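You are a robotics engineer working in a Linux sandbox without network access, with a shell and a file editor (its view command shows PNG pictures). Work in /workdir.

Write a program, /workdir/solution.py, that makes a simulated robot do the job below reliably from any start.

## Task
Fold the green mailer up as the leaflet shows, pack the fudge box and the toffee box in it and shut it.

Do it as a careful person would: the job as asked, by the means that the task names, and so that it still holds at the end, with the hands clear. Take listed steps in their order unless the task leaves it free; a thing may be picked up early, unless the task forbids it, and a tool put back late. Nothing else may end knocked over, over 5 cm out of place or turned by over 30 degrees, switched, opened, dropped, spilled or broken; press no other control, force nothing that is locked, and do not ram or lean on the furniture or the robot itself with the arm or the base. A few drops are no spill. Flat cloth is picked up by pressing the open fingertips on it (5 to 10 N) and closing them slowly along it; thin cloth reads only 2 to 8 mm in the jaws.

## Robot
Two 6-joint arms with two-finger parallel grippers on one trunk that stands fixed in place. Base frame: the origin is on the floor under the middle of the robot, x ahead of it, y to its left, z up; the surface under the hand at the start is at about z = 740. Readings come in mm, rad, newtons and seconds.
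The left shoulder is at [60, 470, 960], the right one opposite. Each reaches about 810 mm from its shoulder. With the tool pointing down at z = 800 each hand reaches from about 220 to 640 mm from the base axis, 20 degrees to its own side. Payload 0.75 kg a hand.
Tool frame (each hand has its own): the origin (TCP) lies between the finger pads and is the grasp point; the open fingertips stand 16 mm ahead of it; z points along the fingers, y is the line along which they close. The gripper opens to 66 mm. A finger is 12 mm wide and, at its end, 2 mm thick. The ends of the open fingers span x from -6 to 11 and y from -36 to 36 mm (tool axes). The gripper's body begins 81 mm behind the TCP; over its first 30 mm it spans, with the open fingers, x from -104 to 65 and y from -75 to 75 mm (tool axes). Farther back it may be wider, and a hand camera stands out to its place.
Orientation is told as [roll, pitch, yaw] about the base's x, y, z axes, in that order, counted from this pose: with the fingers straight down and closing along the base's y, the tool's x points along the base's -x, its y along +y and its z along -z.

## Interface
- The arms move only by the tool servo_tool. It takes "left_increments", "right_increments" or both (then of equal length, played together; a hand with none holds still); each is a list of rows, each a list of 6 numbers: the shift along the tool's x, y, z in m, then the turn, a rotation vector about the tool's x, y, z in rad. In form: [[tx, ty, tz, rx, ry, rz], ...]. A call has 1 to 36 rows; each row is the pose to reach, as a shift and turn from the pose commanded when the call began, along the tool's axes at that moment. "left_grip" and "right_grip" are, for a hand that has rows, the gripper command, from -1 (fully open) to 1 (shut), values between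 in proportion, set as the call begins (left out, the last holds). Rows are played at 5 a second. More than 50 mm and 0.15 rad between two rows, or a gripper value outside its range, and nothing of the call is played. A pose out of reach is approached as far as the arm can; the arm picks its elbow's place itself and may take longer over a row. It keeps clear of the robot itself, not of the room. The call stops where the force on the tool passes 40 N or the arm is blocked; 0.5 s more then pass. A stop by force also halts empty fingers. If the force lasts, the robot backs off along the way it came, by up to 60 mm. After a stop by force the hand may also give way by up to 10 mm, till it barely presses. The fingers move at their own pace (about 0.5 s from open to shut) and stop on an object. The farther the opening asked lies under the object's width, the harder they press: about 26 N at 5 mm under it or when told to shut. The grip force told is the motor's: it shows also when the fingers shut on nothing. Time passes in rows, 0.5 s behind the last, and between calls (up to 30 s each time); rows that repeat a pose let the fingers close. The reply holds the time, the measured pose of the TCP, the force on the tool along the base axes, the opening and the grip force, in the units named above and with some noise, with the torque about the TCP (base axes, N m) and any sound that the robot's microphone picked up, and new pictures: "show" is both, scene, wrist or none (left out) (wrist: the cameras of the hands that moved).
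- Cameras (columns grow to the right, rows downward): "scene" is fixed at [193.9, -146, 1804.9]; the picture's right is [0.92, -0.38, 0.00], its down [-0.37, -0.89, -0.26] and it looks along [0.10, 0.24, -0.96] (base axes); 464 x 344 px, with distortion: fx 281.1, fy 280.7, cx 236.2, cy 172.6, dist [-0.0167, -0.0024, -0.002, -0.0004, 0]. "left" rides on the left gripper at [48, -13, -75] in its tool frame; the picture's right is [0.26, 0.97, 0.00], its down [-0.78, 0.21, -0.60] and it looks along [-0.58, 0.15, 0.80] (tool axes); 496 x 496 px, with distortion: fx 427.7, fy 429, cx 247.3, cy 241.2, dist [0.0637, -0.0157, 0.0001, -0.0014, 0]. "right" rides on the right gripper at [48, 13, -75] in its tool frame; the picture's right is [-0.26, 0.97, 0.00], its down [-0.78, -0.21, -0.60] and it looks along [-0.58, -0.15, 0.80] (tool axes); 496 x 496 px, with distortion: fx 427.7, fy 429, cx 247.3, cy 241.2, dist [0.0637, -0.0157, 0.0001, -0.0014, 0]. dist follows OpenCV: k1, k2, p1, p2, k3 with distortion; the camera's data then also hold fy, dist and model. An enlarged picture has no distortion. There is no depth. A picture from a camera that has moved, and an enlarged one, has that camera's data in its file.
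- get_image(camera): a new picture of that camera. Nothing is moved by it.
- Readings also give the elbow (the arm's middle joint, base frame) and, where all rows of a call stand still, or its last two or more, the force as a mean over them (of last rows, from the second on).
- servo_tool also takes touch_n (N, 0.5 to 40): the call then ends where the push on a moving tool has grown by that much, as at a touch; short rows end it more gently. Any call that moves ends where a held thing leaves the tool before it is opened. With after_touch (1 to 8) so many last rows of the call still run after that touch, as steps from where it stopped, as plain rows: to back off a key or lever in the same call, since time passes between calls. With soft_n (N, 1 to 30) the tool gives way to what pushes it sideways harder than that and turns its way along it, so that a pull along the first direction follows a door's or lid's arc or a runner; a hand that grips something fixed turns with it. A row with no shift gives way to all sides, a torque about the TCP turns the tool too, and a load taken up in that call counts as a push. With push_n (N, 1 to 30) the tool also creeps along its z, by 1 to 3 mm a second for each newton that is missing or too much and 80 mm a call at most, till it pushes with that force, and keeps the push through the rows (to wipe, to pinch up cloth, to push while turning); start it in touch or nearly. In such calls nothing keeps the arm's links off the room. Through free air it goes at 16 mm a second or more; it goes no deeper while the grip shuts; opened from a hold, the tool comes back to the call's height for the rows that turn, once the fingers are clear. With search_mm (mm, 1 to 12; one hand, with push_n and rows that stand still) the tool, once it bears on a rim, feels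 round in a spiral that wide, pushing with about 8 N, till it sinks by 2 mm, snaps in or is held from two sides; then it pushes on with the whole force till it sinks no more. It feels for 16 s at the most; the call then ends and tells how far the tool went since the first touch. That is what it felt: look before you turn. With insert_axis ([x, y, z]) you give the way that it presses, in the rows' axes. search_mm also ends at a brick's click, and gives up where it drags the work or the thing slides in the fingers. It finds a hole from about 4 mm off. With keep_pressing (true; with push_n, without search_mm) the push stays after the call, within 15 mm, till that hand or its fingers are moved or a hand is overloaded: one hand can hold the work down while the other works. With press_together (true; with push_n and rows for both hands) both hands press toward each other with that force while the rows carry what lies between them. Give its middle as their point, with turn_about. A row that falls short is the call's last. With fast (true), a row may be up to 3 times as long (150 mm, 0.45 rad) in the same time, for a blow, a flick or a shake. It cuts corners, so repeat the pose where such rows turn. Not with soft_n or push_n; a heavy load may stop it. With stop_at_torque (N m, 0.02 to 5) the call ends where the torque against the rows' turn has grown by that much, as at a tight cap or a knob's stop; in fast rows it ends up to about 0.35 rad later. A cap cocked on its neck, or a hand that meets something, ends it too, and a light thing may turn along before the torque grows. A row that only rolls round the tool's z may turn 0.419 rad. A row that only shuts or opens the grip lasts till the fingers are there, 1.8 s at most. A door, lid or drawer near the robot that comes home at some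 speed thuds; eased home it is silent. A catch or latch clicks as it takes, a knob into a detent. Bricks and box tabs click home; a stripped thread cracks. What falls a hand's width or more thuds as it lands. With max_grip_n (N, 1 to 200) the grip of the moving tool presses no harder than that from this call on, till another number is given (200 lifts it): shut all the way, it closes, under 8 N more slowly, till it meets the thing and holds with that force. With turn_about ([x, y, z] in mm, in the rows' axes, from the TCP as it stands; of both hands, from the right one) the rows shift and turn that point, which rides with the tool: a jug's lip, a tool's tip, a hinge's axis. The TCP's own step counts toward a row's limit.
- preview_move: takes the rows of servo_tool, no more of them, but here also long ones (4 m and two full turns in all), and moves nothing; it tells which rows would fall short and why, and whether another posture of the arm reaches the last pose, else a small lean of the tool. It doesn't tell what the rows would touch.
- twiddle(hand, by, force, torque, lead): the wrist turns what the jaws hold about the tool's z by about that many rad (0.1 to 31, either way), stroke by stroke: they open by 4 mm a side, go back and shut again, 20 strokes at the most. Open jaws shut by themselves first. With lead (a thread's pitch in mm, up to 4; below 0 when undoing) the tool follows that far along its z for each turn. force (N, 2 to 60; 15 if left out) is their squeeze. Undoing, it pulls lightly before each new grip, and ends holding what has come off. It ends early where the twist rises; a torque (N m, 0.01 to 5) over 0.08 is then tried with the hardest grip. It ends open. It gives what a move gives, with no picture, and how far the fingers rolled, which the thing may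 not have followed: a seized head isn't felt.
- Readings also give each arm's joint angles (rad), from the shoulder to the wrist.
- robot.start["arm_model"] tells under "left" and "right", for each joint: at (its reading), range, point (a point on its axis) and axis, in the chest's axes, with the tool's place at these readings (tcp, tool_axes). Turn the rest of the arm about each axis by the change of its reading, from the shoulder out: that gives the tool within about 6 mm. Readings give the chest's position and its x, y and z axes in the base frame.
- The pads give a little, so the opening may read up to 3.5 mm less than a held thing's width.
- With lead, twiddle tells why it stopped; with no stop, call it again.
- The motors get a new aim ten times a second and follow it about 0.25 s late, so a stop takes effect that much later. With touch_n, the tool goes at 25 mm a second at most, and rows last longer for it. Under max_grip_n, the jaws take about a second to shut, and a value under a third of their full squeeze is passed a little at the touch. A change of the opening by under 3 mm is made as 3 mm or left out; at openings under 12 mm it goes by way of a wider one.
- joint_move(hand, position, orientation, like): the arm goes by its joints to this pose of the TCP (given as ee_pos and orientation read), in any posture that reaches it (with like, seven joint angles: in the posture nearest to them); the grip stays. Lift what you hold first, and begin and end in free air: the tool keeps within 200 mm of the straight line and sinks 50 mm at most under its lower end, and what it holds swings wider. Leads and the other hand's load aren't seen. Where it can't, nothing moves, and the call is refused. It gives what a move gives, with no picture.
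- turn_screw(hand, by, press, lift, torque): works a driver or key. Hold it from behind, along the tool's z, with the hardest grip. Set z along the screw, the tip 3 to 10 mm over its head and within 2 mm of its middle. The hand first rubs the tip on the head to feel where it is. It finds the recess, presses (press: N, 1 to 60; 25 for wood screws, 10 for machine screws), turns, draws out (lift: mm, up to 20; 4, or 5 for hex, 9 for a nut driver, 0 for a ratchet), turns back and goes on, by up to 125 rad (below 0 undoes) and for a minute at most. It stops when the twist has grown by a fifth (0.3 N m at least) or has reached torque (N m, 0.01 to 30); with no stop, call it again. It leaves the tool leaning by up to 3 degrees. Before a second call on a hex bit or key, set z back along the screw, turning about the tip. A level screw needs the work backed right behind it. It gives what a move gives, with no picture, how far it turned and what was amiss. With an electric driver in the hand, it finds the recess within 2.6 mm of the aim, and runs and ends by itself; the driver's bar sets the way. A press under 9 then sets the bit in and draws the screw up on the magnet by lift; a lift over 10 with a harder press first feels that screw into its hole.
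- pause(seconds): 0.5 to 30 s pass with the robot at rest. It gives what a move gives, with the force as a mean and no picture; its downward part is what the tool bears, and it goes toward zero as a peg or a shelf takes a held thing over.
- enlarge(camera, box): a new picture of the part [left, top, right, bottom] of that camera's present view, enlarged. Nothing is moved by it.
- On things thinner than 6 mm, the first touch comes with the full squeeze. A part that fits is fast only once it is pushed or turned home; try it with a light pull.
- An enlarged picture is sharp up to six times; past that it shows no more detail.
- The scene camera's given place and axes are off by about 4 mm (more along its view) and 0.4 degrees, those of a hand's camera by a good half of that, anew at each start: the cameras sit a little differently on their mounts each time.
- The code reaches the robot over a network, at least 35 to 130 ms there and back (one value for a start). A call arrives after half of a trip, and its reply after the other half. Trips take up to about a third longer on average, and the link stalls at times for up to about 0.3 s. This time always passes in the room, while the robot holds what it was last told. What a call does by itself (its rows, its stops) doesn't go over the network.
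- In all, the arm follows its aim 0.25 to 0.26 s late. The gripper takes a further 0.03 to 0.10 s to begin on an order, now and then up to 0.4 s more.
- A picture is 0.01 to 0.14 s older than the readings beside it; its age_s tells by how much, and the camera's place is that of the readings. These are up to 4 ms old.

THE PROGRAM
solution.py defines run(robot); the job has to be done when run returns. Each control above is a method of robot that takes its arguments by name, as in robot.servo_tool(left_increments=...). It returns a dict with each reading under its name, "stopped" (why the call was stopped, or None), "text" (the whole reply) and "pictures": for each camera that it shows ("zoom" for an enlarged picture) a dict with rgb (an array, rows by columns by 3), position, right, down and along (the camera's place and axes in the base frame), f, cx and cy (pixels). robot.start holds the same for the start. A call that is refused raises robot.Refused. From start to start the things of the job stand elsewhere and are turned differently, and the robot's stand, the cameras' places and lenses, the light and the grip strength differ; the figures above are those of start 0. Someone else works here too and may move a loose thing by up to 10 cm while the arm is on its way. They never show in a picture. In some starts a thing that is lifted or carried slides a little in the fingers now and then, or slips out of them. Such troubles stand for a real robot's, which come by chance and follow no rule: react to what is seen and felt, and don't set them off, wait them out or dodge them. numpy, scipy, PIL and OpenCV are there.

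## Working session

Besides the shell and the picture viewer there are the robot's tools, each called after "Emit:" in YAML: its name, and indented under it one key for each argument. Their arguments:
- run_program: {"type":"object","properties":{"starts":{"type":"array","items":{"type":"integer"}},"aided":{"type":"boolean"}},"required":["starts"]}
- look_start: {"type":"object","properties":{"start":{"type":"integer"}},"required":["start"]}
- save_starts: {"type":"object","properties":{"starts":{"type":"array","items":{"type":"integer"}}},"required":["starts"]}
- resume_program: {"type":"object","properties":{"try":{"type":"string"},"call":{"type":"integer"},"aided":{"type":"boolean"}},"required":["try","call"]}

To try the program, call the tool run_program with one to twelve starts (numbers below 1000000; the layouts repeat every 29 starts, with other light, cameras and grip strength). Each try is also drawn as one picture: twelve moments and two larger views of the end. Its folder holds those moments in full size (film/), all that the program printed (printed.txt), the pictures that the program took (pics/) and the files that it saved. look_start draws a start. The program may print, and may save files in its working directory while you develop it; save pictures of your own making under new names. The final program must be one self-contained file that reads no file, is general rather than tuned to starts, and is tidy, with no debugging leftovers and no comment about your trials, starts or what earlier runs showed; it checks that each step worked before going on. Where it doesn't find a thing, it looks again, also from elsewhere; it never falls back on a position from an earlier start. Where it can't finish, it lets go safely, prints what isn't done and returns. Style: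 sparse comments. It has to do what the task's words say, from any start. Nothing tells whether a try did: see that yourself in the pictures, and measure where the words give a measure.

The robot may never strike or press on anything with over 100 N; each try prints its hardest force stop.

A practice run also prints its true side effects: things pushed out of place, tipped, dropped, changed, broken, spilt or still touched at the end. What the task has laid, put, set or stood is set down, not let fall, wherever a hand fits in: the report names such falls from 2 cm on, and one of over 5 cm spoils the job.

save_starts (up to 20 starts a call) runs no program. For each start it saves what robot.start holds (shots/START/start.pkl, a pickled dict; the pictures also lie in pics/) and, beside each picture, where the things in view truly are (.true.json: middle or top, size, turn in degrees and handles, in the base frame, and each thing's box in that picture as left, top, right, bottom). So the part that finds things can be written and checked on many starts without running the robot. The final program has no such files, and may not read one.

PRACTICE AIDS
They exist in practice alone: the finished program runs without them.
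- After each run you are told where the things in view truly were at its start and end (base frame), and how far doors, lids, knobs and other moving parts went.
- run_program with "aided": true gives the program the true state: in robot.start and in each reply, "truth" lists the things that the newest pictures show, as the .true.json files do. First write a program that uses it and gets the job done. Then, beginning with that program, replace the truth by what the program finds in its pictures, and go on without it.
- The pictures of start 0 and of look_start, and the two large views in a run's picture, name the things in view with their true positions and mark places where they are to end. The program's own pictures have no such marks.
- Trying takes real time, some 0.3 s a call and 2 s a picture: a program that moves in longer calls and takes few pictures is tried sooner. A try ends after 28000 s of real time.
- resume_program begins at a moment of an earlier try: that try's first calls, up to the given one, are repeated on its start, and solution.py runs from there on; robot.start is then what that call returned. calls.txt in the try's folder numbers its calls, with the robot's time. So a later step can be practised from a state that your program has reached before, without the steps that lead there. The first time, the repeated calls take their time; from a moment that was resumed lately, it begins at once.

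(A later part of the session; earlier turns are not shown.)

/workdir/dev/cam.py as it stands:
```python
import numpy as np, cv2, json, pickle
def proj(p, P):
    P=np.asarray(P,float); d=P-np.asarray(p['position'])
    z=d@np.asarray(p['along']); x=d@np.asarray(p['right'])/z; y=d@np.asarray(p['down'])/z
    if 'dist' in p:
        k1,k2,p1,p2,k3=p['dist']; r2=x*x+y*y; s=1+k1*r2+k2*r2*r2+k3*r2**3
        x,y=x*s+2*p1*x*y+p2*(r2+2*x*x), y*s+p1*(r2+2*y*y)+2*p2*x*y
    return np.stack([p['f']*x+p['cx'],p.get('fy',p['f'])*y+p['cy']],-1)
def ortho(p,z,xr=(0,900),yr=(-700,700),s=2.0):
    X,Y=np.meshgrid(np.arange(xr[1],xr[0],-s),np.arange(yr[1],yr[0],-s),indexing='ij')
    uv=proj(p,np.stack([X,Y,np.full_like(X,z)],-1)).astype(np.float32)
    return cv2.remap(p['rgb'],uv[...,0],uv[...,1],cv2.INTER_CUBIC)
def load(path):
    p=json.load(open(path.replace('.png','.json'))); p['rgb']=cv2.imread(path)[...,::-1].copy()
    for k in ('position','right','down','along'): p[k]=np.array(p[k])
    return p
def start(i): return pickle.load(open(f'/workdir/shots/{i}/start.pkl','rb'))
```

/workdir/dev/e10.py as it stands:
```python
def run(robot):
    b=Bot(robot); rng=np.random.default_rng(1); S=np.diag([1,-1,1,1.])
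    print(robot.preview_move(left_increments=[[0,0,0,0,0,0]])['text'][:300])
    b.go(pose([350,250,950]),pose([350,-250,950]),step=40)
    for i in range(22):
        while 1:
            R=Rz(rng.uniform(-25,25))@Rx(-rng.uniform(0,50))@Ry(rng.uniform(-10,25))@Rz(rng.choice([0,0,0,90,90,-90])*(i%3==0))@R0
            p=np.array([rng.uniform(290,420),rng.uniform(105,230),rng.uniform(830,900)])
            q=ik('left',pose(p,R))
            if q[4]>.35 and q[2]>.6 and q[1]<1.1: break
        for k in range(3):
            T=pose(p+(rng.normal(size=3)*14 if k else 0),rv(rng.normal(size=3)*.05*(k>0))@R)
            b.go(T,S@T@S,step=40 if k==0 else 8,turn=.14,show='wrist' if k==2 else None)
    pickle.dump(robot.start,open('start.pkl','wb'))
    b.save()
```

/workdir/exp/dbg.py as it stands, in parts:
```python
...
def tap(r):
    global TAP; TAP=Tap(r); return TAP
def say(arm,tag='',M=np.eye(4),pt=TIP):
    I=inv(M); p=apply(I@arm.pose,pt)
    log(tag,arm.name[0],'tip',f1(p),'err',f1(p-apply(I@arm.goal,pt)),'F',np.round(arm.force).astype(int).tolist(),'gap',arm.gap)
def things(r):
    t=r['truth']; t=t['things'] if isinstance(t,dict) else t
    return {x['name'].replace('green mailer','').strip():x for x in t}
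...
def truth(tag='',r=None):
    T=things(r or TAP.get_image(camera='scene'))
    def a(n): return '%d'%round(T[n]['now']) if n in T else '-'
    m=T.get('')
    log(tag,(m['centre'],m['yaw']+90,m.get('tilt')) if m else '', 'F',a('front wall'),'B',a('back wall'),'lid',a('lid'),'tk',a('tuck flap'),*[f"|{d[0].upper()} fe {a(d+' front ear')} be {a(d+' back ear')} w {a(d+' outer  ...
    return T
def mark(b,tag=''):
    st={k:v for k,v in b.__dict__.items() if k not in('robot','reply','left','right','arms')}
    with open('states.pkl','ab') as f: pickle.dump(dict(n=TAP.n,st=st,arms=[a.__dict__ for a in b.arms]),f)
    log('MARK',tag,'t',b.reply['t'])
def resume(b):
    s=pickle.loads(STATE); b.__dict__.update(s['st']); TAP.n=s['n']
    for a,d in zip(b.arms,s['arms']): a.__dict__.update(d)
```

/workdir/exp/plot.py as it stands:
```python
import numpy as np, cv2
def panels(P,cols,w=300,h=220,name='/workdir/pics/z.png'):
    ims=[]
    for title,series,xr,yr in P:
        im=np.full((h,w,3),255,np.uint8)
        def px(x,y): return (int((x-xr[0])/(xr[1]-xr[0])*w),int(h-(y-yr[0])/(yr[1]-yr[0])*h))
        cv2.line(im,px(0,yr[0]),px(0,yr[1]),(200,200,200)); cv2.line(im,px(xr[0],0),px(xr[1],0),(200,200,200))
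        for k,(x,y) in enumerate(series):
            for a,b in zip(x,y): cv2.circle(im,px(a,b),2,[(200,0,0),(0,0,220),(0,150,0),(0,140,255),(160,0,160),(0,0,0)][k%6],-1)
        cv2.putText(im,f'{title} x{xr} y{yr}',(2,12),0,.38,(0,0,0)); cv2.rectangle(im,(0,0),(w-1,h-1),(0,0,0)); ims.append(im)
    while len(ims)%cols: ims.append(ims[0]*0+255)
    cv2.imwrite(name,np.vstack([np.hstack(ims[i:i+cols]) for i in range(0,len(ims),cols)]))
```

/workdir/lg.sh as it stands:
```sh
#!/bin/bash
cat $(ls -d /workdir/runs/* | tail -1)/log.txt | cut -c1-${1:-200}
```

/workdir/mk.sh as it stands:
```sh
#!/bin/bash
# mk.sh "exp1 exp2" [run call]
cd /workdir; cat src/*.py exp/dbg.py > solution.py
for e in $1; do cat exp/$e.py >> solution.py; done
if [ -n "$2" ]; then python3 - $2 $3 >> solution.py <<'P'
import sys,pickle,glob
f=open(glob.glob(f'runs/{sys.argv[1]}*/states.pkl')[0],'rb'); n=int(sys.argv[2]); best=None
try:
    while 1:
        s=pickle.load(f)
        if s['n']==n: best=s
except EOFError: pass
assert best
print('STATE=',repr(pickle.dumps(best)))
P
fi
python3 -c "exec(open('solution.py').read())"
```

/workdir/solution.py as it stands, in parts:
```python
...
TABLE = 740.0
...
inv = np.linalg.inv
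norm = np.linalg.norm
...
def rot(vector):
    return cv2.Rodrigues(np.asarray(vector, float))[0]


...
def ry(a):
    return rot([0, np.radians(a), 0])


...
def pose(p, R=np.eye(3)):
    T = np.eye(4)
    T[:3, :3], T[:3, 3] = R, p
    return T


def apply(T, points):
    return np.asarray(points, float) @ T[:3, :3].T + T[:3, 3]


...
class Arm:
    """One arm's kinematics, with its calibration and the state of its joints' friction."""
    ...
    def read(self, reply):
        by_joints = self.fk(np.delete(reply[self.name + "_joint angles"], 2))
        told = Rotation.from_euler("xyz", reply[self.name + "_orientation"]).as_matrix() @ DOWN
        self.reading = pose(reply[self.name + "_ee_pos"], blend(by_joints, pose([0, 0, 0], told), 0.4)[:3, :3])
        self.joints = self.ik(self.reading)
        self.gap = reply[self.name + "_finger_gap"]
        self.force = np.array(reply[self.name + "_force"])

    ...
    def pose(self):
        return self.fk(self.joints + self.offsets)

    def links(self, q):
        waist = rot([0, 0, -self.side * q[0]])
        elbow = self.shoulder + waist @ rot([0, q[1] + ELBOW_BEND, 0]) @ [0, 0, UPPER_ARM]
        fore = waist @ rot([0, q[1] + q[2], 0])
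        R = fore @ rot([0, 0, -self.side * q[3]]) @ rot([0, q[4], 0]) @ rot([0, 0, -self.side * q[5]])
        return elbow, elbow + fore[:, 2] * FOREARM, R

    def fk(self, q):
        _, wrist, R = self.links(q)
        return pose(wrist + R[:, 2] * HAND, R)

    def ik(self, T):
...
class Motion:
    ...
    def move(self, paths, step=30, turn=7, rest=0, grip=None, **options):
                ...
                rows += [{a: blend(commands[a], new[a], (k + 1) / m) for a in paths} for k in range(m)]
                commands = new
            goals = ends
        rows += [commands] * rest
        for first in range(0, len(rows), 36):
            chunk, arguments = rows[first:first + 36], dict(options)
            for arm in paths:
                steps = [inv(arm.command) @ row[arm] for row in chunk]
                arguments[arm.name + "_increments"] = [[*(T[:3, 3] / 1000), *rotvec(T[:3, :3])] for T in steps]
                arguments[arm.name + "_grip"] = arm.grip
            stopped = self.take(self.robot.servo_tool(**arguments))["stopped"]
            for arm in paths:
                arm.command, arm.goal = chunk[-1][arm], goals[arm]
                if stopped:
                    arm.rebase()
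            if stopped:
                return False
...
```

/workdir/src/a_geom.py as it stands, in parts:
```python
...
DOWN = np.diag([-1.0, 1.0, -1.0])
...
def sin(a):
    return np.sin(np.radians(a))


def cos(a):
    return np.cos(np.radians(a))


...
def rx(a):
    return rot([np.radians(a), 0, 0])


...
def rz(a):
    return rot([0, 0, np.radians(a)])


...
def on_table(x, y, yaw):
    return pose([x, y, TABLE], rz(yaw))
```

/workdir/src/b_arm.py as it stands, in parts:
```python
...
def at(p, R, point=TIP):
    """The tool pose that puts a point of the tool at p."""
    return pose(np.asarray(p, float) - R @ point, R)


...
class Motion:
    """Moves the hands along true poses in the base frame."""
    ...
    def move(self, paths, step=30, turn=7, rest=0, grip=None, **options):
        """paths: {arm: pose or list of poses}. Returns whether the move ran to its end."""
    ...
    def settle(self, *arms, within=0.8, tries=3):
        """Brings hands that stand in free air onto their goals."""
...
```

Emit:
resume_program:
  try: "014_start11"
  call: 10
  aided: true

```text
start 11: the program ran to its end; ended at 125 s after 75 calls; force stops 2, the hardest at 40 N; side effects: xmas box back is still touched; picture: runs/016_start11/film.png
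truly, at the start (base frame, mm): green mailer middle [289.0, 27.0, 741.0], turned -94.0 degrees; fudge box middle [297.0, 384.0, 751.0], turned -43.0 degrees; green mailer inside top [293.0, 27.0, 743.0], turned -94.0 degrees; toffee box middle [280.0, -298.0, 750.0], turned 24.0 degrees; green mailer left inner wall middle [305.0, 245.0, 741.0], turned to 0.0 degrees (shut 90.0, open 0.0); green mailer left wall top middle [302.0, 207.0, 741.0], turned to 0.0 degrees (shut 90.0, open 0.0); green mailer left outer wall middle [299.0, 170.0, 741.0], turned to 0.0 degrees (shut 90.0, open 0.0); green mailer left back ear middle [398.0, 154.0, 741.0], turned to 0.0 degrees (shut 90.0, open 0.0); green mailer left front ear middle [199.0, 169.0, 741.0], turned to -0.0 degrees (shut 90.0, open 0.0); green mailer left lid wing middle [499.0, 135.0, 741.0], turned to 0.0 degrees (shut 90.0, open 0.0); green mailer right outer wall middle [278.0, -116.0, 741.0], turned to 0.0 degrees (shut 90.0, open 0.0); green mailer back wall middle [390.0, 20.0, 741.0], turned to -0.0 degrees (shut 90.0, open 0.0); green mailer right wall top middle [275.0, -153.0, 741.0], turned to 0.0 degrees (shut 90.0, open 0.0); green mailer right back ear middle [378.0, -115.0, 741.0], turned to 0.0 degrees (shut 90.0, open 0.0); green mailer right front ear middle [179.0, -100.0, 741.0], turned to -0.0 degrees (shut 90.0, open 0.0); green mailer front wall middle [188.0, 35.0, 741.0], turned to 0.0 degrees (shut 90.0, open 0.0)
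truly, at the end (base frame, mm): green mailer middle [303.0, 29.0, 742.0], turned -96.0 degrees; fudge box middle [297.0, 384.0, 751.0], turned -43.0 degrees; green mailer inside top [307.0, 29.0, 743.0], turned -96.0 degrees; toffee box middle [280.0, -298.0, 750.0], turned 24.0 degrees; green mailer back wall middle [404.0, 19.0, 741.0], turned to -0.0 degrees (shut 90.0, open 0.0); green mailer left inner wall middle [325.0, 246.0, 742.0], turned to -0.0 degrees (shut 90.0, open 0.0); green mailer left wall top middle [321.0, 209.0, 742.0], turned to -0.0 degrees (shut 90.0, open 0.0); green mailer left back ear middle [413.0, 128.0, 771.0], turned to 81.4 degrees (shut 90.0, open 0.0); green mailer left outer wall middle [317.0, 171.0, 742.0], turned to 0.0 degrees (shut 90.0, open 0.0); green mailer lid middle [503.0, 9.0, 742.0], turned to 0.0 degrees (shut 90.0, open 0.0); green mailer right back ear middle [389.0, -115.0, 742.0], turned to 0.0 degrees (shut 90.0, open 0.0); green mailer left lid wing middle [516.0, 131.0, 742.0], turned to 0.1 degrees (shut 90.0, open 0.0); green mailer right lid wing middle [491.0, -114.0, 742.0], turned to 0.1 degrees (shut 90.0, open 0.0); green mailer right outer wall middle [289.0, -113.0, 742.0], turned to 0.0 degrees (shut 90.0, open 0.0); green mailer left front ear middle [217.0, 173.0, 742.0], turned to 0.0 degrees (shut 90.0, open 0.0); green mailer tuck flap middle [598.0, -1.0, 742.0], turned to -0.0 degrees (shut 90.0, open 0.0)
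truly, parts that move: green mailer left inner wall turns from 90 (shut) to 0 (open) degrees: 0 at the start, 0 to 0 on the way, -0 at the end; green mailer left wall top turns from 90 (shut) to 0 (open) degrees: 0 at the start, 0 to 0 on the way, -0 at the end; green mailer left outer wall turns from 90 (shut) to 0 (open) degrees: 0 at the start, 0 to 0 on the way, 0 at the end; green mailer left back ear turns from 90 (shut) to 0 (open) degrees: 0 at the start, 0 to 143 on the way, 81.4 at the end; green mailer left front ear turns from 90 (shut) to 0 (open) degrees: -0 at the start, -0 to -0 on the way, 0 at the end; green mailer left lid wing turns from 90 (shut) to 0 (open) degrees: 0 at the start, 0 to 0.1 on the way, 0.1 at the end; green mailer right outer wall turns from 90 (shut) to 0 (open) degrees: 0 at the start, 0 to 0 on the way, 0 at the end; green mailer back wall turns from 90 (shut) to 0 (open) degrees: -0 at the start, -0 to -0 on the way, -0 at the end
```

```bash
cd /workdir; ./lg.sh 130
```

```text
#14  l tip [101.3, 179.1, 16.1] err [1.3, 0.1, 2.8] F [-8, 6, 2] gap 0.0
#14  r tip [99.2, 9.6, 11.8] err [-0.8, -0.4, -3.2] F [5, 8, -4] gap 0.0
#15  l tip [101.7, 178.6, 1.0] err [1.7, -0.4, 2.7] F [-3, 2, 6] gap 0.0
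#15  r tip [103.1, 14.6, 5.4] err [3.1, 4.6, 10.4] F [-8, -12, 13] gap 0.0
#16 in l tip [101.7, 176.6, 0.8] err [1.7, 13.6, 2.5] F [-12, 19, 11] gap 0.0
#17 arc l tip [103.6, 152.3, 48.8] err [3.6, 6.3, 6.5] F [-4, 10, 2] gap 0.0
#19 arc ([294.0, 33.0, 742.0], -5.0, 0) F 0 B 0 lid 0 tk 0 |L fe - be 53 w 0,0,0 wg 0 |R fe - be 0 w 0,-,- wg 0
#22 free ([294.0, 33.0, 742.0], -5.0, 0) F 0 B 0 lid 0 tk 0 |L fe - be 23 w 0,0,0 wg 0 |R fe - be 0 w 0,-,- wg 0
#22 MARK lifted t 39.2
#27  l tip [99.3, 132.5, 39.1] err [-0.7, 1.8, -2.8] F [-1, 2, -7] gap 0.0
#29 push 60 ([295.0, 33.0, 742.0], -5.0, 0) F - B 0 lid 0 tk 0 |L fe 0 be 66 w 0,0,0 wg 0 |R fe - be 0 w 0,-,- wg 0
#31 free ([295.0, 33.0, 742.0], -5.0, 0) F - B 0 lid 0 tk 0 |L fe 0 be 32 w 0,0,0 wg 0 |R fe - be 0 w 0,-,- wg 0
#36  l tip [100.2, 111.4, 44.9] err [0.2, 4.4, -4.4] F [-5, 5, 0] gap 0.0
#38 push 90 ([295.0, 33.0, 742.0], -5.0, 0) F - B 0 lid 0 tk 0 |L fe 0 be 96 w 0,0,0 wg 0 |R fe - be 0 w 0,-,- wg 0
#40 free ([295.0, 34.0, 742.0], -5.0, 0) F - B 0 lid 0 tk 0 |L fe 0 be 47 w 0,0,0 wg 0 |R fe - be 0 w 0,-,- wg 0
#45  l tip [100.5, 95.2, 46.0] err [0.5, 4.7, -1.1] F [-2, 3, -2] gap 0.0
#47 push 110 ([295.0, 34.0, 742.0], -5.0, 0) F 0 B 0 lid 0 tk 0 |L fe - be 115 w 0,0,0 wg 0 |R fe - be 0 w 0,-,- wg 0
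#49 free ([295.0, 34.0, 742.0], -5.0, 0) F - B 0 lid 0 tk 0 |L fe 0 be 58 w 0,0,0 wg 0 |R fe - be 0 w 0,-,- wg 0
#54  l tip [101.9, 79.0, 39.5] err [1.9, 3.3, 0.2] F [-8, 6, 3] gap 0.0
#56 push 130 ([295.0, 34.0, 742.0], -5.0, 0) F 0 B 0 lid 0 tk 0 |L fe - be 135 w 0,0,0 wg 0 |R fe - be 0 w 0,-,- wg 0
#58 free ([295.0, 34.0, 742.0], -5.0, 0) F - B 0 lid 0 tk 0 |L fe 0 be 70 w 0,0,0 wg 0 |R fe - be 0 w 0,-,- wg 0
#63  l tip [110.3, 73.7, 34.7] err [10.3, 9.2, 7.6] F [-9, 21, 14] gap 0.0
#65 push 150 ([296.0, 34.0, 742.0], -5.0, 0) F 0 B 0 lid 0 tk 0 |L fe - be 143 w 0,0,0 wg 0 |R fe - be 0 w 0,-,- wg 0
#67 free ([296.0, 34.0, 742.0], -5.0, 0) F - B 0 lid 0 tk 0 |L fe 0 be 78 w 0,0,0 wg 0 |R fe - be 0 w 0,-,- wg 0
#72 >> stopped in row 24 (left hand): the force on the tool passed its limit at 40 N (the readings are from after the stop); the c
#72  l tip [119.0, 68.1, 41.0] err [0.0, 0.0, 0.0] F [7, -7, 4] gap 0.0
#74 push 170 ([299.0, 32.0, 742.0], -5.0, 0) F 0 B 0 lid 0 tk 0 |L fe - be 140 w 0,0,0 wg 0 |R fe - be 0 w 0,-,- wg 0
#76 free ([299.0, 32.0, 741.0], -5.0, 0) F - B 0 lid 0 tk 0 |L fe 0 be 80 w 0,0,0 wg 0 |R fe - be 0 w 0,-,- wg 0
#81 >> stopped in row 25 (left hand): the force on the tool passed its limit at 40 N (the readings are from after the stop) (hand 
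#81  l tip [127.6, 64.6, 43.0] err [0.0, 0.0, 0.0] F [3, -2, 4] gap 0.0
#83 push 178 ([303.0, 29.0, 742.0], -6.0, 0) F 0 B 0 lid 0 tk 0 |L fe - be 139 w 0,0,0 wg 0 |R fe - be 0 w 0,-,- wg 0
#85 free ([303.0, 29.0, 741.0], -6.0, 0) F - B 0 lid 0 tk 0 |L fe 0 be 81 w 0,0,0 wg 0 |R fe - be 0 w 0,-,- wg 0
```

```bash
cd /workdir
cat > exp/x4.py <<'E'
def tr(b,tag,h='left'):
    T=things(TAP.get_image(camera='scene')); T.update(things(TAP.get_image(camera=h)))
    return truth(tag,{'truth':list(T.values())})
def run(robot):
    b=Motion(tap(robot)); L,R=b.arms; resume(b); M=on_table(294,33,-5)
    def Q(a,r,t=0,off=0):
        return M@at([100,105+r*cos(a)+off*sin(a),1.3+r*sin(a)-off*cos(a)],rx(-t)@DOWN)
    H=lambda v,z:M@at([100,v,z],rz(-20)@rx(25)@DOWN)
    b.move({R:[H(10,20),H(-70,20),H(-70,-3)]},step=15)
    t=lambda x:np.interp(x,[0,90,170],[45,45,5])
    for a,w in ((100,0),(100,20),(150,0),(165,0),(178,0),(178,20)):
        b.move({L:Q(5,80,45)}); b.settle(L)
        b.move({L:[Q(5,48,45)]+[Q(x,48,t(x),2) for x in list(range(20,a,15))+[a]]},step=12); say(L,'',M)
        if w: TAP.pause(seconds=w)
        tr(b,f'push {a} {w}')
        b.move({L:[Q(x,48,t(x),2) for x in range(a,19,-15)]+[Q(5,48,45),Q(3,90,45)]},step=20); truth('free')
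    TAP.pause(seconds=30); truth('later')
E
./mk.sh "x4" 016 22
```

```text
(no output)
```

Emit:
resume_program:
  try: "016_start11"
  call: 22
  aided: true

```text
start 11: the program ran to its end; ended at 191 s after 58 calls; force stops 0; side effects: xmas box back is still touched; picture: runs/017_start11/film.png
truly, at the start (base frame, mm): green mailer middle [289.0, 27.0, 741.0], turned -94.0 degrees; fudge box middle [297.0, 384.0, 751.0], turned -43.0 degrees; green mailer inside top [293.0, 27.0, 743.0], turned -94.0 degrees; toffee box middle [280.0, -298.0, 750.0], turned 24.0 degrees; green mailer left inner wall middle [305.0, 245.0, 741.0], turned to 0.0 degrees (shut 90.0, open 0.0); green mailer left wall top middle [302.0, 207.0, 741.0], turned to 0.0 degrees (shut 90.0, open 0.0); green mailer left outer wall middle [299.0, 170.0, 741.0], turned to 0.0 degrees (shut 90.0, open 0.0); green mailer left back ear middle [398.0, 154.0, 741.0], turned to 0.0 degrees (shut 90.0, open 0.0); green mailer left front ear middle [199.0, 169.0, 741.0], turned to -0.0 degrees (shut 90.0, open 0.0); green mailer left lid wing middle [499.0, 135.0, 741.0], turned to 0.0 degrees (shut 90.0, open 0.0); green mailer right outer wall middle [278.0, -116.0, 741.0], turned to 0.0 degrees (shut 90.0, open 0.0); green mailer back wall middle [390.0, 20.0, 741.0], turned to -0.0 degrees (shut 90.0, open 0.0); green mailer right wall top middle [275.0, -153.0, 741.0], turned to 0.0 degrees (shut 90.0, open 0.0); green mailer right back ear middle [378.0, -115.0, 741.0], turned to 0.0 degrees (shut 90.0, open 0.0); green mailer right front ear middle [179.0, -100.0, 741.0], turned to -0.0 degrees (shut 90.0, open 0.0); green mailer front wall middle [188.0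, 35.0, 741.0], turned to 0.0 degrees (shut 90.0, open 0.0)
truly, at the end (base frame, mm): green mailer middle [302.0, 37.0, 742.0], turned -96.0 degrees; fudge box middle [297.0, 384.0, 751.0], turned -43.0 degrees; green mailer inside top [306.0, 37.0, 743.0], turned -96.0 degrees; toffee box middle [280.0, -298.0, 750.0], turned 24.0 degrees; green mailer right back ear middle [386.0, -108.0, 742.0], turned to 0.0 degrees (shut 90.0, open 0.0); green mailer back wall middle [403.0, 26.0, 741.0], turned to -0.0 degrees (shut 90.0, open 0.0); green mailer left inner wall middle [326.0, 254.0, 742.0], turned to 0.0 degrees (shut 90.0, open 0.0); green mailer left wall top middle [322.0, 217.0, 742.0], turned to -0.0 degrees (shut 90.0, open 0.0); green mailer left back ear middle [412.0, 123.0, 771.0], turned to 103.9 degrees (shut 90.0, open 0.0); green mailer left outer wall middle [318.0, 179.0, 742.0], turned to -0.0 degrees (shut 90.0, open 0.0); green mailer right lid wing middle [489.0, -108.0, 742.0], turned to 0.0 degrees (shut 90.0, open 0.0); green mailer right outer wall middle [286.0, -105.0, 742.0], turned to 0.0 degrees (shut 90.0, open 0.0); green mailer lid middle [502.0, 15.0, 741.0], turned to 0.0 degrees (shut 90.0, open 0.0); green mailer left lid wing middle [516.0, 137.0, 742.0], turned to 0.1 degrees (shut 90.0, open 0.0); green mailer right wall top middle [282.0, -143.0, 742.0], turned to -0.0 degrees (shut 90.0, open 0.0); green mailer right inner wall middle [278.0, -180.0, 742.0], turned to -0.0 degrees (shut 90.0, open 0.0)
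truly, parts that move: green mailer left inner wall turns from 90 (shut) to 0 (open) degrees: 0 at the start, 0 to 0 on the way, 0 at the end; green mailer left wall top turns from 90 (shut) to 0 (open) degrees: 0 at the start, 0 to 0 on the way, -0 at the end; green mailer left outer wall turns from 90 (shut) to 0 (open) degrees: 0 at the start, 0 to 0 on the way, -0 at the end; green mailer left back ear turns from 90 (shut) to 0 (open) degrees: 0 at the start, 0 to 172 on the way, 103.9 at the end; green mailer left front ear turns from 90 (shut) to 0 (open) degrees: -0 at the start, -0 to -0 on the way, 0 at the end; green mailer left lid wing turns from 90 (shut) to 0 (open) degrees: 0 at the start, 0 to 0.1 on the way, 0.1 at the end; green mailer right outer wall turns from 90 (shut) to 0 (open) degrees: 0 at the start, 0 to 0 on the way, 0 at the end; green mailer back wall turns from 90 (shut) to 0 (open) degrees: -0 at the start, -0 to -0 on the way, -0 at the end
```

```bash
cd /workdir; ./lg.sh 110
```

```text
#28  l tip [101.8, 100.3, 52.9] err [1.8, 1.6, 4.0] F [-2, 2, -5] gap 0.0
#30 push 100 0 ([297.0, 35.0, 742.0], -5.0, 0) F - B 0 lid 0 tk - |L fe - be 103 w 0,0,0 wg 0 |R fe - be 0 w 0
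#32 free ([297.0, 35.0, 742.0], -5.0, 0) F - B 0 lid 0 tk - |L fe - be 52 w 0,0,0 wg 0 |R fe - be 0 w 0,0,0 wg
#37  l tip [102.0, 102.7, 48.8] err [2.0, 4.1, -0.1] F [-1, 1, -5] gap 0.0
#40 push 100 20 ([298.0, 36.0, 742.0], -5.0, 0) F - B 0 lid 0 tk - |L fe - be 104 w 0,0,0 wg 0 |R fe - be 0 w 
#42 free ([298.0, 36.0, 742.0], -5.0, 0) F - B 0 lid 0 tk - |L fe - be 61 w 0,0,0 wg 0 |R fe - be 0 w 0,0,0 wg
#46  l tip [100.8, 67.5, 26.8] err [0.8, 3.1, -0.2] F [-8, 8, 2] gap 0.0
#48 push 150 0 ([298.0, 36.0, 742.0], -5.0, 0) F - B 0 lid 0 tk - |L fe - be 154 w 0,0,0 wg 0 |R fe - be 0 w 0
#50 free ([298.0, 36.0, 742.0], -5.0, 0) F - B 0 lid 0 tk - |L fe - be 80 w 0,0,0 wg 0 |R fe - be 0 w 0,0,0 wg
#55  l tip [100.7, 60.7, 15.0] err [0.7, 1.6, -0.6] F [-7, 9, 2] gap 0.0
#57 push 165 0 ([298.0, 36.0, 742.0], -5.0, 0) F - B 0 lid 0 tk - |L fe - be 168 w 0,0,0 wg 0 |R fe - be 0 w 0
#59 free ([298.0, 36.0, 742.0], -5.0, 0) F - B 0 lid 0 tk - |L fe - be 90 w 0,0,0 wg 0 |R fe - be 0 w 0,0,0 wg
#64  l tip [102.4, 60.4, 11.1] err [2.4, 3.3, 6.1] F [-14, 18, 18] gap 0.0
#66 push 178 0 ([300.0, 36.0, 742.0], -6.0, 0) F - B 0 lid 0 tk - |L fe - be 172 w 0,0,0 wg 0 |R fe - be 0 w 0
#68 free ([301.0, 36.0, 742.0], -6.0, 0) F - B 0 lid 0 tk - |L fe - be 96 w 0,0,0 wg 0 |R fe - be 0 w 0,0,0 wg
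#73  l tip [102.7, 61.7, 11.0] err [2.7, 4.6, 6.1] F [-11, 13, 15] gap 0.0
#76 push 178 20 ([302.0, 37.0, 742.0], -6.0, 0) F - B 0 lid 0 tk - |L fe - be 172 w 0,0,0 wg 0 |R fe - be 0 w 
#78 free ([302.0, 37.0, 742.0], -6.0, 0) F - B 0 lid 0 tk - |L fe - be 104 w 0,0,0 wg 0 |R fe - be 0 w 0,0,0 w
#80 later ([302.0, 37.0, 742.0], -6.0, 0) F - B 0 lid 0 tk - |L fe - be 104 w 0,0,0 wg 0 |R fe - be 0 w 0,0,0 
```

```bash
cd /workdir
cat > src/c_model.py <<'E'
CARD = 2.6
FRONT_U, BACK_U, LID_U, TUCK_U = -66.5, 66.5, 135.6, 265.1
EAR_V, OUTER_V, TOP_V, INNER_V, WING_V = 105.0, 108.3, 177.4, 184.2, 96.8


def mirrored(half):
    return half + [(u, -v) for u, v in half[::-1] if v]


def make_panels():
    """name: (parent, a point of the crease, its axis, outline), all in the flat blank."""
    panels = {
        "base": (None, None, None, mirrored([(BACK_U, OUTER_V), (FRONT_U, OUTER_V)])),
        "front": ("base", (FRONT_U, 0), (0, 1), mirrored(
            [(FRONT_U, 105.3), (-135.3, 105.3), (-135.3, 11), (-127.5, 7.8), (-124.3, 0)])),
        "back": ("base", (BACK_U, 0), (0, -1), mirrored([(LID_U, 105.3), (BACK_U, 105.3)])),
        "lid": ("back", (LID_U, 0), (0, -1), mirrored([(TUCK_U, 97.5), (LID_U, 97.5)])),
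        "tuck": ("lid", (TUCK_U, 0), (0, -1), mirrored(
            [(327.3, 72), (325.8, 79.7), (321.4, 86.1), (315, 90.5), (307.3, 92), (TUCK_U, 92)])),
    }
    ear = [(133, EAR_V), (130.6, 142), (117.2, 166.9), (73.2, 166.9), (69.6, 163.4), (69.6, EAR_V)]
    for s, side in ((1, "left"), (-1, "right")):
        for name, parent, v, outline in (
                ("front ear", "front", EAR_V, [(-u, v) for u, v in ear]),
                ("back ear", "back", EAR_V, ear),
                ("outer", "base", OUTER_V, [(67.8, OUTER_V), (67.8, TOP_V), (-67.8, TOP_V), (-67.8, OUTER_V)]),
                ("top", side + " outer", TOP_V, [(63.7, TOP_V), (63.4, INNER_V), (-63.4, INNER_V), (-63.7, TOP_V)]),
                ("inner", side + " top", INNER_V, [
                    (63.4, INNER_V), (60.7, 250.5), (47, 250.5), (45, 253.3), (25, 253.3), (23, 250.5), (-23, 250.5),
                    (-25, 253.3), (-45, 253.3), (-47, 250.5), (-60.7, 250.5), (-63.4, INNER_V)]),
                ("wing", "lid", WING_V, [
                    (257.9, WING_V), (236.9, 156.4), (192.5, 156.4), (177.8, 147), (163.6, 136.4), (153, 126.7),
                    (144.5, 116.6), (139.4, 106.7), (137.4, WING_V)])):
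            panels[f"{side} {name}"] = (parent, (0, s * v), (s, 0), [(u, s * w) for u, w in outline])
    return panels


PANELS = make_panels()


def unfold(angles):
    """Where each panel is carried by the given crease angles, in the mailer's frame."""
    frames = {}
    for name, (parent, point, axis, _) in PANELS.items():
        if parent is None:
            frames[name] = np.eye(4)
        else:
            R, p = rot(np.radians(angles.get(name, 0.0)) * np.array([*axis, 0])), np.array([*point, CARD / 2])
            frames[name] = frames[parent] @ pose(p - R @ p, R)
    return frames


E
cat > exp/chk.py <<'E'
def _box(x,y,z,d=9):
    g=[np.linspace(a,b,max(2,int(abs(b-a)/d)+2)) for a,b in (x,y,z)]
    P=np.stack(np.meshgrid(*g,indexing='ij'),-1); m=np.zeros(P.shape[:3],bool)
    m[[0,-1]]=m[:,[0,-1]]=m[:,:,[0,-1]]=True
    return P[m]
_BODY={'rail':_box((-22,22),(-76,76),(-110,-78)),'big':_box((-115,-60),(-26,26),(-145,-90)),'body':_box((-60,36),(-35,35),(-200,-110),14)}
def hand_points(side,gap):
    F=[]
    for z in np.r_[16:-20:-2.5,-20:-79:-5]:
        t=min(1,(16-z)/68)
        for s in (1,-1):
            for x in np.linspace(-4-24*t,7+21*t,3+int(5*t)):
                for y in (0,.5,1): F.append([x,s*(gap/2+y*(2+25*t)),z])
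    return dict(_BODY,finger=np.array(F),cam=_box((36,60),(-13*side-18,-13*side+18),(-87,-63),6))
def _sdf(o):
    m=np.zeros((900,900),np.uint8); cv2.fillPoly(m,[np.round((np.array(o)+[400,450])[:,::-1]*16).astype(np.int32)],1,shift=4)
    return cv2.distanceTransform(1-m,cv2.DIST_L2,5)
_SD={n:_sdf(p[3]) for n,p in PANELS.items()}
def clear(arm,T,gap,M,ang,other=None):
    out={}; Fr=unfold(ang)
    for part,P in hand_points(arm.side,gap).items():
        W=apply(T,P); out[part,'table']=W[:,2].min()-TABLE
        out[part,'plate']=np.hypot(np.maximum(W[:,0]-182,0),np.maximum(W[:,2]-832,0)).min()
        for n in PANELS:
            Q=apply(inv(M@Fr[n]),W); i=np.clip(np.round(Q[:,:2]+[400,450]).astype(int),0,899)
            out[part,n]=np.hypot(_SD[n][i[:,0],i[:,1]],np.maximum(np.abs(Q[:,2]-CARD/2)-CARD/2,0)).min()
        if other is not None: out[part,'hand']=other.query(W)[0].min()
    return out
class Dry:
    class Refused(Exception): pass
    def __init__(s,start):
        s.start=dict(start); s.arms=[Arm(h,start) for h in ('left','right')]; s.t=0; s.M=on_table(290,0,0); s.ang={}; s.gap=[66,66]; s.n=0; s.near=12; s.follow=None
        s.cur=[a.reading for a in s.arms]; s.poses=[]
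    def reply(s):
        r=dict(stopped=None,text='',t=round(s.t,1),pictures={},truth=[])
        for a,T,g in zip(s.arms,s.cur,s.gap):
            r[a.name+'_ee_pos']=T[:3,3]; r[a.name+'_orientation']=Rotation.from_matrix(T[:3,:3]@DOWN.T).as_euler('xyz')
            r[a.name+'_joint angles']=np.insert(a.ik(T),2,0); r[a.name+'_finger_gap']=g; r[a.name+'_force']=[0,0,0]
        return r
    def get_image(s,**k): s.n+=1; return s.reply()
    pause=enlarge=get_image
    def servo_tool(s,**k):
        from scipy.spatial import cKDTree
        s.n+=1; base=list(s.cur); N=len(k.get('left_increments') or k['right_increments']); s.t+=N/5+.5; worst={}; notes=set()
        for j in range(N):
            old=list(s.cur)
            for i,a in enumerate(s.arms):
                if a.name+'_increments' in k:
                    r=np.array(k[a.name+'_increments'][j]); s.cur[i]=base[i]@pose(r[:3]*1000,rot(r[3:])); s.gap[i]=33*(1-k[a.name+'_grip'])
            ang=dict(s.ang)
            if s.follow: ang.update(s.follow(s.cur))
            s.poses.append((list(s.cur),list(s.gap),s.M,ang))
            for i,a in enumerate(s.arms):
                if a.name+'_increments' not in k and not s.follow: continue
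                q=a.ik(s.cur[i]); o=s.arms[1-i]
                if norm(a.fk(q)[:3,3]-s.cur[i][:3,3])>.5 or q[2]<.3: notes.add(f'{a.name[0]} REACH')
                for jj,(lo,hi) in enumerate([(-3,3),(-1.8,1.2),(0,3.05),(-3,3),(.15,2.17),(-3,3)]):
                    if not lo<q[jj]<hi: notes.add(f'{a.name[0]} LIMIT q{jj}')
                if np.abs(q-a.ik(old[i])).max()>.45: notes.add(f'{a.name[0]} JUMP')
                e,w,_=o.links(o.ik(s.cur[1-i]))
                tree=cKDTree(apply(s.cur[1-i],np.vstack(list(hand_points(o.side,s.gap[1-i]).values()))))
                for key,d in clear(a,s.cur[i],s.gap[i],s.M,ang,tree).items():
                    key=(a.name[0],)+key; worst[key]=min(worst.get(key,99),d)
        x=[f'{h}.{p}~{n.replace("left ","L").replace("right ","R")}:{d:.0f}' for (h,p,n),d in worst.items() if d<(s.near if p!='finger' or n in('hand','plate') else 3)]
        if x or notes: print(s.n,*sorted(notes),*x)
        return s.reply()
def dry(fn,start=11):
    Arm.lead=lambda self,q:np.zeros(6)
    global DRY
    DRY=Dry(pickle.load(open(f'/workdir/shots/{start}/start.pkl','rb'))); fn(DRY); print('time',DRY.t,'calls',DRY.n)
def draw(idx,views=((-60,25),(0,0),(90,0),(0,90)),sc=.62):
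    rows=[]
    for k in idx:
        cur,gap,M,ang=DRY.poses[k]; Fr=unfold(ang); ims=[]
        for az,el in views:
            im=np.full((300,380,3),255,np.uint8); V=ry(-el)@rz(-az)
            def px(P): Q=(P-M[:3,3]-[0,0,90])@V.T; return np.c_[190-Q[:,1]*sc,170-Q[:,2]*sc].astype(np.int32)
            cv2.polylines(im,[px(np.array([[182,-500,740],[182,-500,832],[182,500,832],[182,500,740.]]))],True,(0,0,0))
            for i,a in enumerate(DRY.arms):
                for part,P in hand_points(a.side,gap[i]).items():
                    for x,y in px(apply(cur[i],P)): cv2.circle(im,(int(x),int(y)),0,[(200,90,0),(0,60,220)][i])
            for n,p in PANELS.items(): cv2.polylines(im,[px(apply(M@Fr[n],np.c_[p[3],np.ones(len(p[3]))]))],True,(0,120,0))
            cv2.putText(im,f'{k}',(2,12),0,.4,(0,0,0)); ims.append(im)
        rows.append(np.hstack(ims))
    cv2.imwrite('/workdir/pics/z.png',np.vstack(rows))
E
cat >> exp/dbg.py <<'E'
DRY=None
def expect(M=None,follow=None,**ang):
    if DRY is None: return
    if M is not None: DRY.M=M
    DRY.follow=follow
    DRY.ang.update({k.replace('_',' '):v for k,v in ang.items()})
def note(*a):
    if DRY is not None: print('--',*a,len(DRY.poses))
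def tr(tag,cams=('scene',)):
    T={}
    for c in cams: T.update(things(TAP.get_image(camera=c)))
    return truth(tag,{'truth':list(T.values())})
E
cat > dry.sh <<'E'
#!/bin/bash
# dry.sh "python code after dry(run)"
cd /tmp; python3 -c "
exec(open('/workdir/solution.py').read()); exec(open('/workdir/exp/chk.py').read())
dry(run); $1"
E
chmod +x dry.sh; python3 - <<'E'
import sys; sys.path.append('/workdir/dev')
from cam import *
ims=[]
for i in (0,2,5,9,12,15,18,21,26):
    p=start(i)['pictures']['scene']; o=ortho(p,741,(100,900),(-700,700),2.6); ims.append(o[...,::-1])
cv2.imwrite('/workdir/pics/z.png',np.vstack([np.hstack(ims[i:i+3]) for i in (0,3,6)]))
E
```

```text
(no output)
```

View /workdir/pics/z.png

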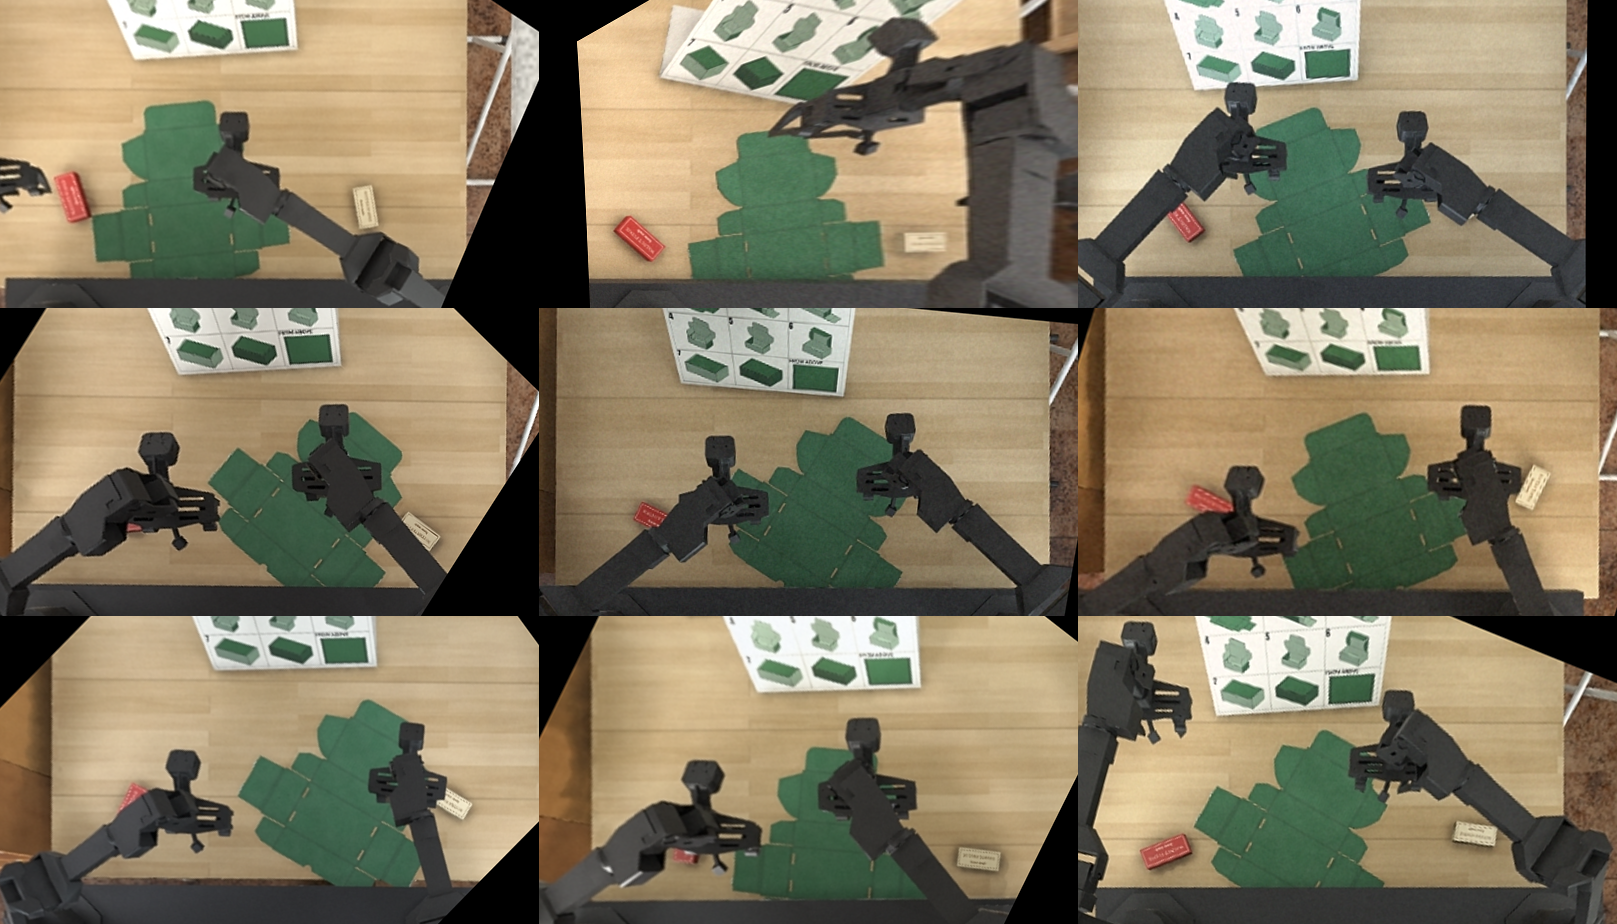

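```bash
cd /workdir; cat > exp/h.py <<'E'
MIRROR=np.diag([1.,-1,1,1])
def hand(yaw,tilt=0,toward=90): return rz(toward)@ry(tilt)@rz(yaw-toward)@DOWN
def own(b,arm,T): return b.M@(T if arm.side>0 else MIRROR@T@MIRROR)
def go(b,paths,**k): return b.move({a:[own(b,a,T) for T in (p if isinstance(p,list) else [p])] for a,p in paths.items()},**k)
def on(panel,u,v,z,R,**ang): return unfold({k.replace('_',' '):x for k,x in ang.items()})[panel]@at([u,v,z],R)
E
cat > exp/x5.py <<'E'
def run(robot):
    b=Motion(tap(robot)); L,R=b.arms; resume(b); expect(b.M)
    if DRY: DRY.cur=[a.command for a in b.arms]
    H=lambda z:at([-10,30,z],hand(-90,15,90))
    def Q(a,r,t=0,dz=0): return at([212,WING_V+r*cos(a),1.3+r*sin(a)+dz],hand(0,t))
    go(b,{R:[at([0,140,60],hand(-45,15)),H(15)],L:[Q(0,69,0,40),Q(0,69,0,12)]}); b.settle(L,R); say(L,'',b.M); say(R,'',b.M)
    go(b,{R:H(-5),L:Q(0,69,0,-3)},step=6); say(L,'',b.M); say(R,'',b.M)
    go(b,{L:Q(0,55,0,-3)},step=4); say(L,'in',b.M)
    go(b,{L:[Q(a,55+a/15,a/2,a/4) for a in range(5,35,5)]},step=4); say(L,'arc',b.M); tr('arc',('scene','left'))
    go(b,{L:[Q(a,55+a/15,a/2,a/4) for a in range(35,65,5)]},step=4); say(L,'arc',b.M); tr('arc',('scene','left'))
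    go(b,{L:[Q(55,75,35,10),Q(30,95,45,5)]},step=10); tr('free',('scene','left'))
    mark(b,'wing')
    def W(bb,e,r=30,phi=0): return on('left wing',212,WING_V+r,1.3,rz(-phi)@rx(-90)@DOWN,back=bb,left_wing=e)
    expect(left_wing=25)
    go(b,{L:W(1,35,70)},grip=-0.2); b.settle(L)
    go(b,{L:W(1,35)}); say(L,'',b.M); tr('astride',('scene','left'))
    go(b,{L:W(1,35)},grip=1,rest=4); say(L,'',b.M); tr('gripped',('scene','left'))
    for bb in (10,20,40,60):
        e=np.interp(bb,[0,40],[35,0]); expect(back=bb,left_wing=e)
        go(b,{L:W(bb,e)},step=12); say(L,'',b.M); tr(f'b={bb}')
    mark(b,'b60')
E
./mk.sh "h x5" 014 10; ./dry.sh "draw([8,-1])"
```

```text
2 l.finger~table:-2 r.finger~table:-6 r.finger~base:0
3 l.finger~table:-2 l.finger~Lwing:0
4 l.finger~table:1 l.finger~Lwing:0
17 l.finger~Lwing:2
20 l.rail~table:11 l.finger~Lwing:0
22 l.rail~table:11 l.finger~Lwing:0
24 l.finger~Lwing:0
26 l.finger~Lwing:0
time 21.9 calls 27
```

Emit:
resume_program:
  try: "014_start11"
  call: 10
  aided: true

```text
start 11: the program ran to its end; ended at 56 s after 33 calls; force stops 0; side effects: xmas box is still touched; picture: runs/018_start11/film.png
truly, at the start (base frame, mm): green mailer middle [289.0, 27.0, 741.0], turned -94.0 degrees; fudge box middle [297.0, 384.0, 751.0], turned -43.0 degrees; green mailer inside top [293.0, 27.0, 743.0], turned -94.0 degrees; toffee box middle [280.0, -298.0, 750.0], turned 24.0 degrees; green mailer left inner wall middle [305.0, 245.0, 741.0], turned to 0.0 degrees (shut 90.0, open 0.0); green mailer left wall top middle [302.0, 207.0, 741.0], turned to 0.0 degrees (shut 90.0, open 0.0); green mailer left outer wall middle [299.0, 170.0, 741.0], turned to 0.0 degrees (shut 90.0, open 0.0); green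 mailer left back ear middle [398.0, 154.0, 741.0], turned to 0.0 degrees (shut 90.0, open 0.0); green mailer left front ear middle [199.0, 169.0, 741.0], turned to -0.0 degrees (shut 90.0, open 0.0); green mailer left lid wing middle [499.0, 135.0, 741.0], turned to 0.0 degrees (shut 90.0, open 0.0); green mailer right outer wall middle [278.0, -116.0, 741.0], turned to 0.0 degrees (shut 90.0, open 0.0); green mailer back wall middle [390.0, 20.0, 741.0], turned to -0.0 degrees (shut 90.0, open 0.0); green mailer right wall top middle [275.0, -153.0, 741.0], turned to 0.0 degrees (shut 90.0, open 0.0); green mailer right back ear middle [378.0, -115.0, 741.0], turned to 0.0 degrees (shut 90.0, open 0.0); green mailer right front ear middle [179.0, -100.0, 741.0], turned to -0.0 degrees (shut 90.0, open 0.0); green mailer front wall middle [188.0, 35.0, 741.0], turned to 0.0 degrees (shut 90.0, open 0.0)
truly, at the end (base frame, mm): green mailer middle [292.0, 32.0, 741.0], turned -96.0 degrees; fudge box middle [297.0, 384.0, 751.0], turned -43.0 degrees; green mailer inside top [296.0, 31.0, 743.0], turned -96.0 degrees; toffee box middle [280.0, -298.0, 750.0], turned 24.0 degrees; green mailer front wall middle [192.0, 42.0, 742.0], turned to 0.0 degrees (shut 90.0, open 0.0); green mailer right outer wall middle [278.0, -110.0, 742.0], turned to 0.0 degrees (shut 90.0, open 0.0); green mailer back wall middle [393.0, 22.0, 741.0], turned to -0.0 degrees (shut 90.0, open 0.0); green mailer left back ear middle [405.0, 156.0, 742.0], turned to 0.0 degrees (shut 90.0, open 0.0); green mailer right front ear middle [179.0, -93.0, 742.0], turned to 0.0 degrees (shut 90.0, open 0.0); green mailer right back ear middle [378.0, -112.0, 742.0], turned to 0.0 degrees (shut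 90.0, open 0.0); green mailer right wall top middle [274.0, -148.0, 742.0], turned to -0.0 degrees (shut 90.0, open 0.0); green mailer left lid wing middle [505.0, 134.0, 742.0], turned to 0.8 degrees (shut 90.0, open 0.0); green mailer left outer wall middle [306.0, 174.0, 741.0], turned to 0.0 degrees (shut 90.0, open 0.0); green mailer right inner wall middle [270.0, -185.0, 742.0], turned to -0.0 degrees (shut 90.0, open 0.0); green mailer left wall top middle [310.0, 212.0, 741.0], turned to 0.0 degrees (shut 90.0, open 0.0); green mailer left front ear middle [206.0, 176.0, 742.0], turned to 0.0 degrees (shut 90.0, open 0.0)
truly, parts that move: green mailer left inner wall turns from 90 (shut) to 0 (open) degrees: 0 at the start, 0 to 0 on the way, 0 at the end; green mailer left wall top turns from 90 (shut) to 0 (open) degrees: 0 at the start, 0 to 0 on the way, 0 at the end; green mailer left outer wall turns from 90 (shut) to 0 (open) degrees: 0 at the start, 0 to 0 on the way, 0 at the end; green mailer left back ear turns from 90 (shut) to 0 (open) degrees: 0 at the start, 0 to 0 on the way, 0 at the end; green mailer left front ear turns from 90 (shut) to 0 (open) degrees: -0 at the start, -0 to -0 on the way, 0 at the end; green mailer left lid wing turns from 90 (shut) to 0 (open) degrees: 0 at the start, 0 to 0.8 on the way, 0.8 at the end; green mailer right outer wall turns from 90 (shut) to 0 (open) degrees: 0 at the start, 0 to 0 on the way, 0 at the end; green mailer back wall turns from 90 (shut) to 0 (open) degrees: -0 at the start, -0 to -0 on the way, -0 at the end
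```

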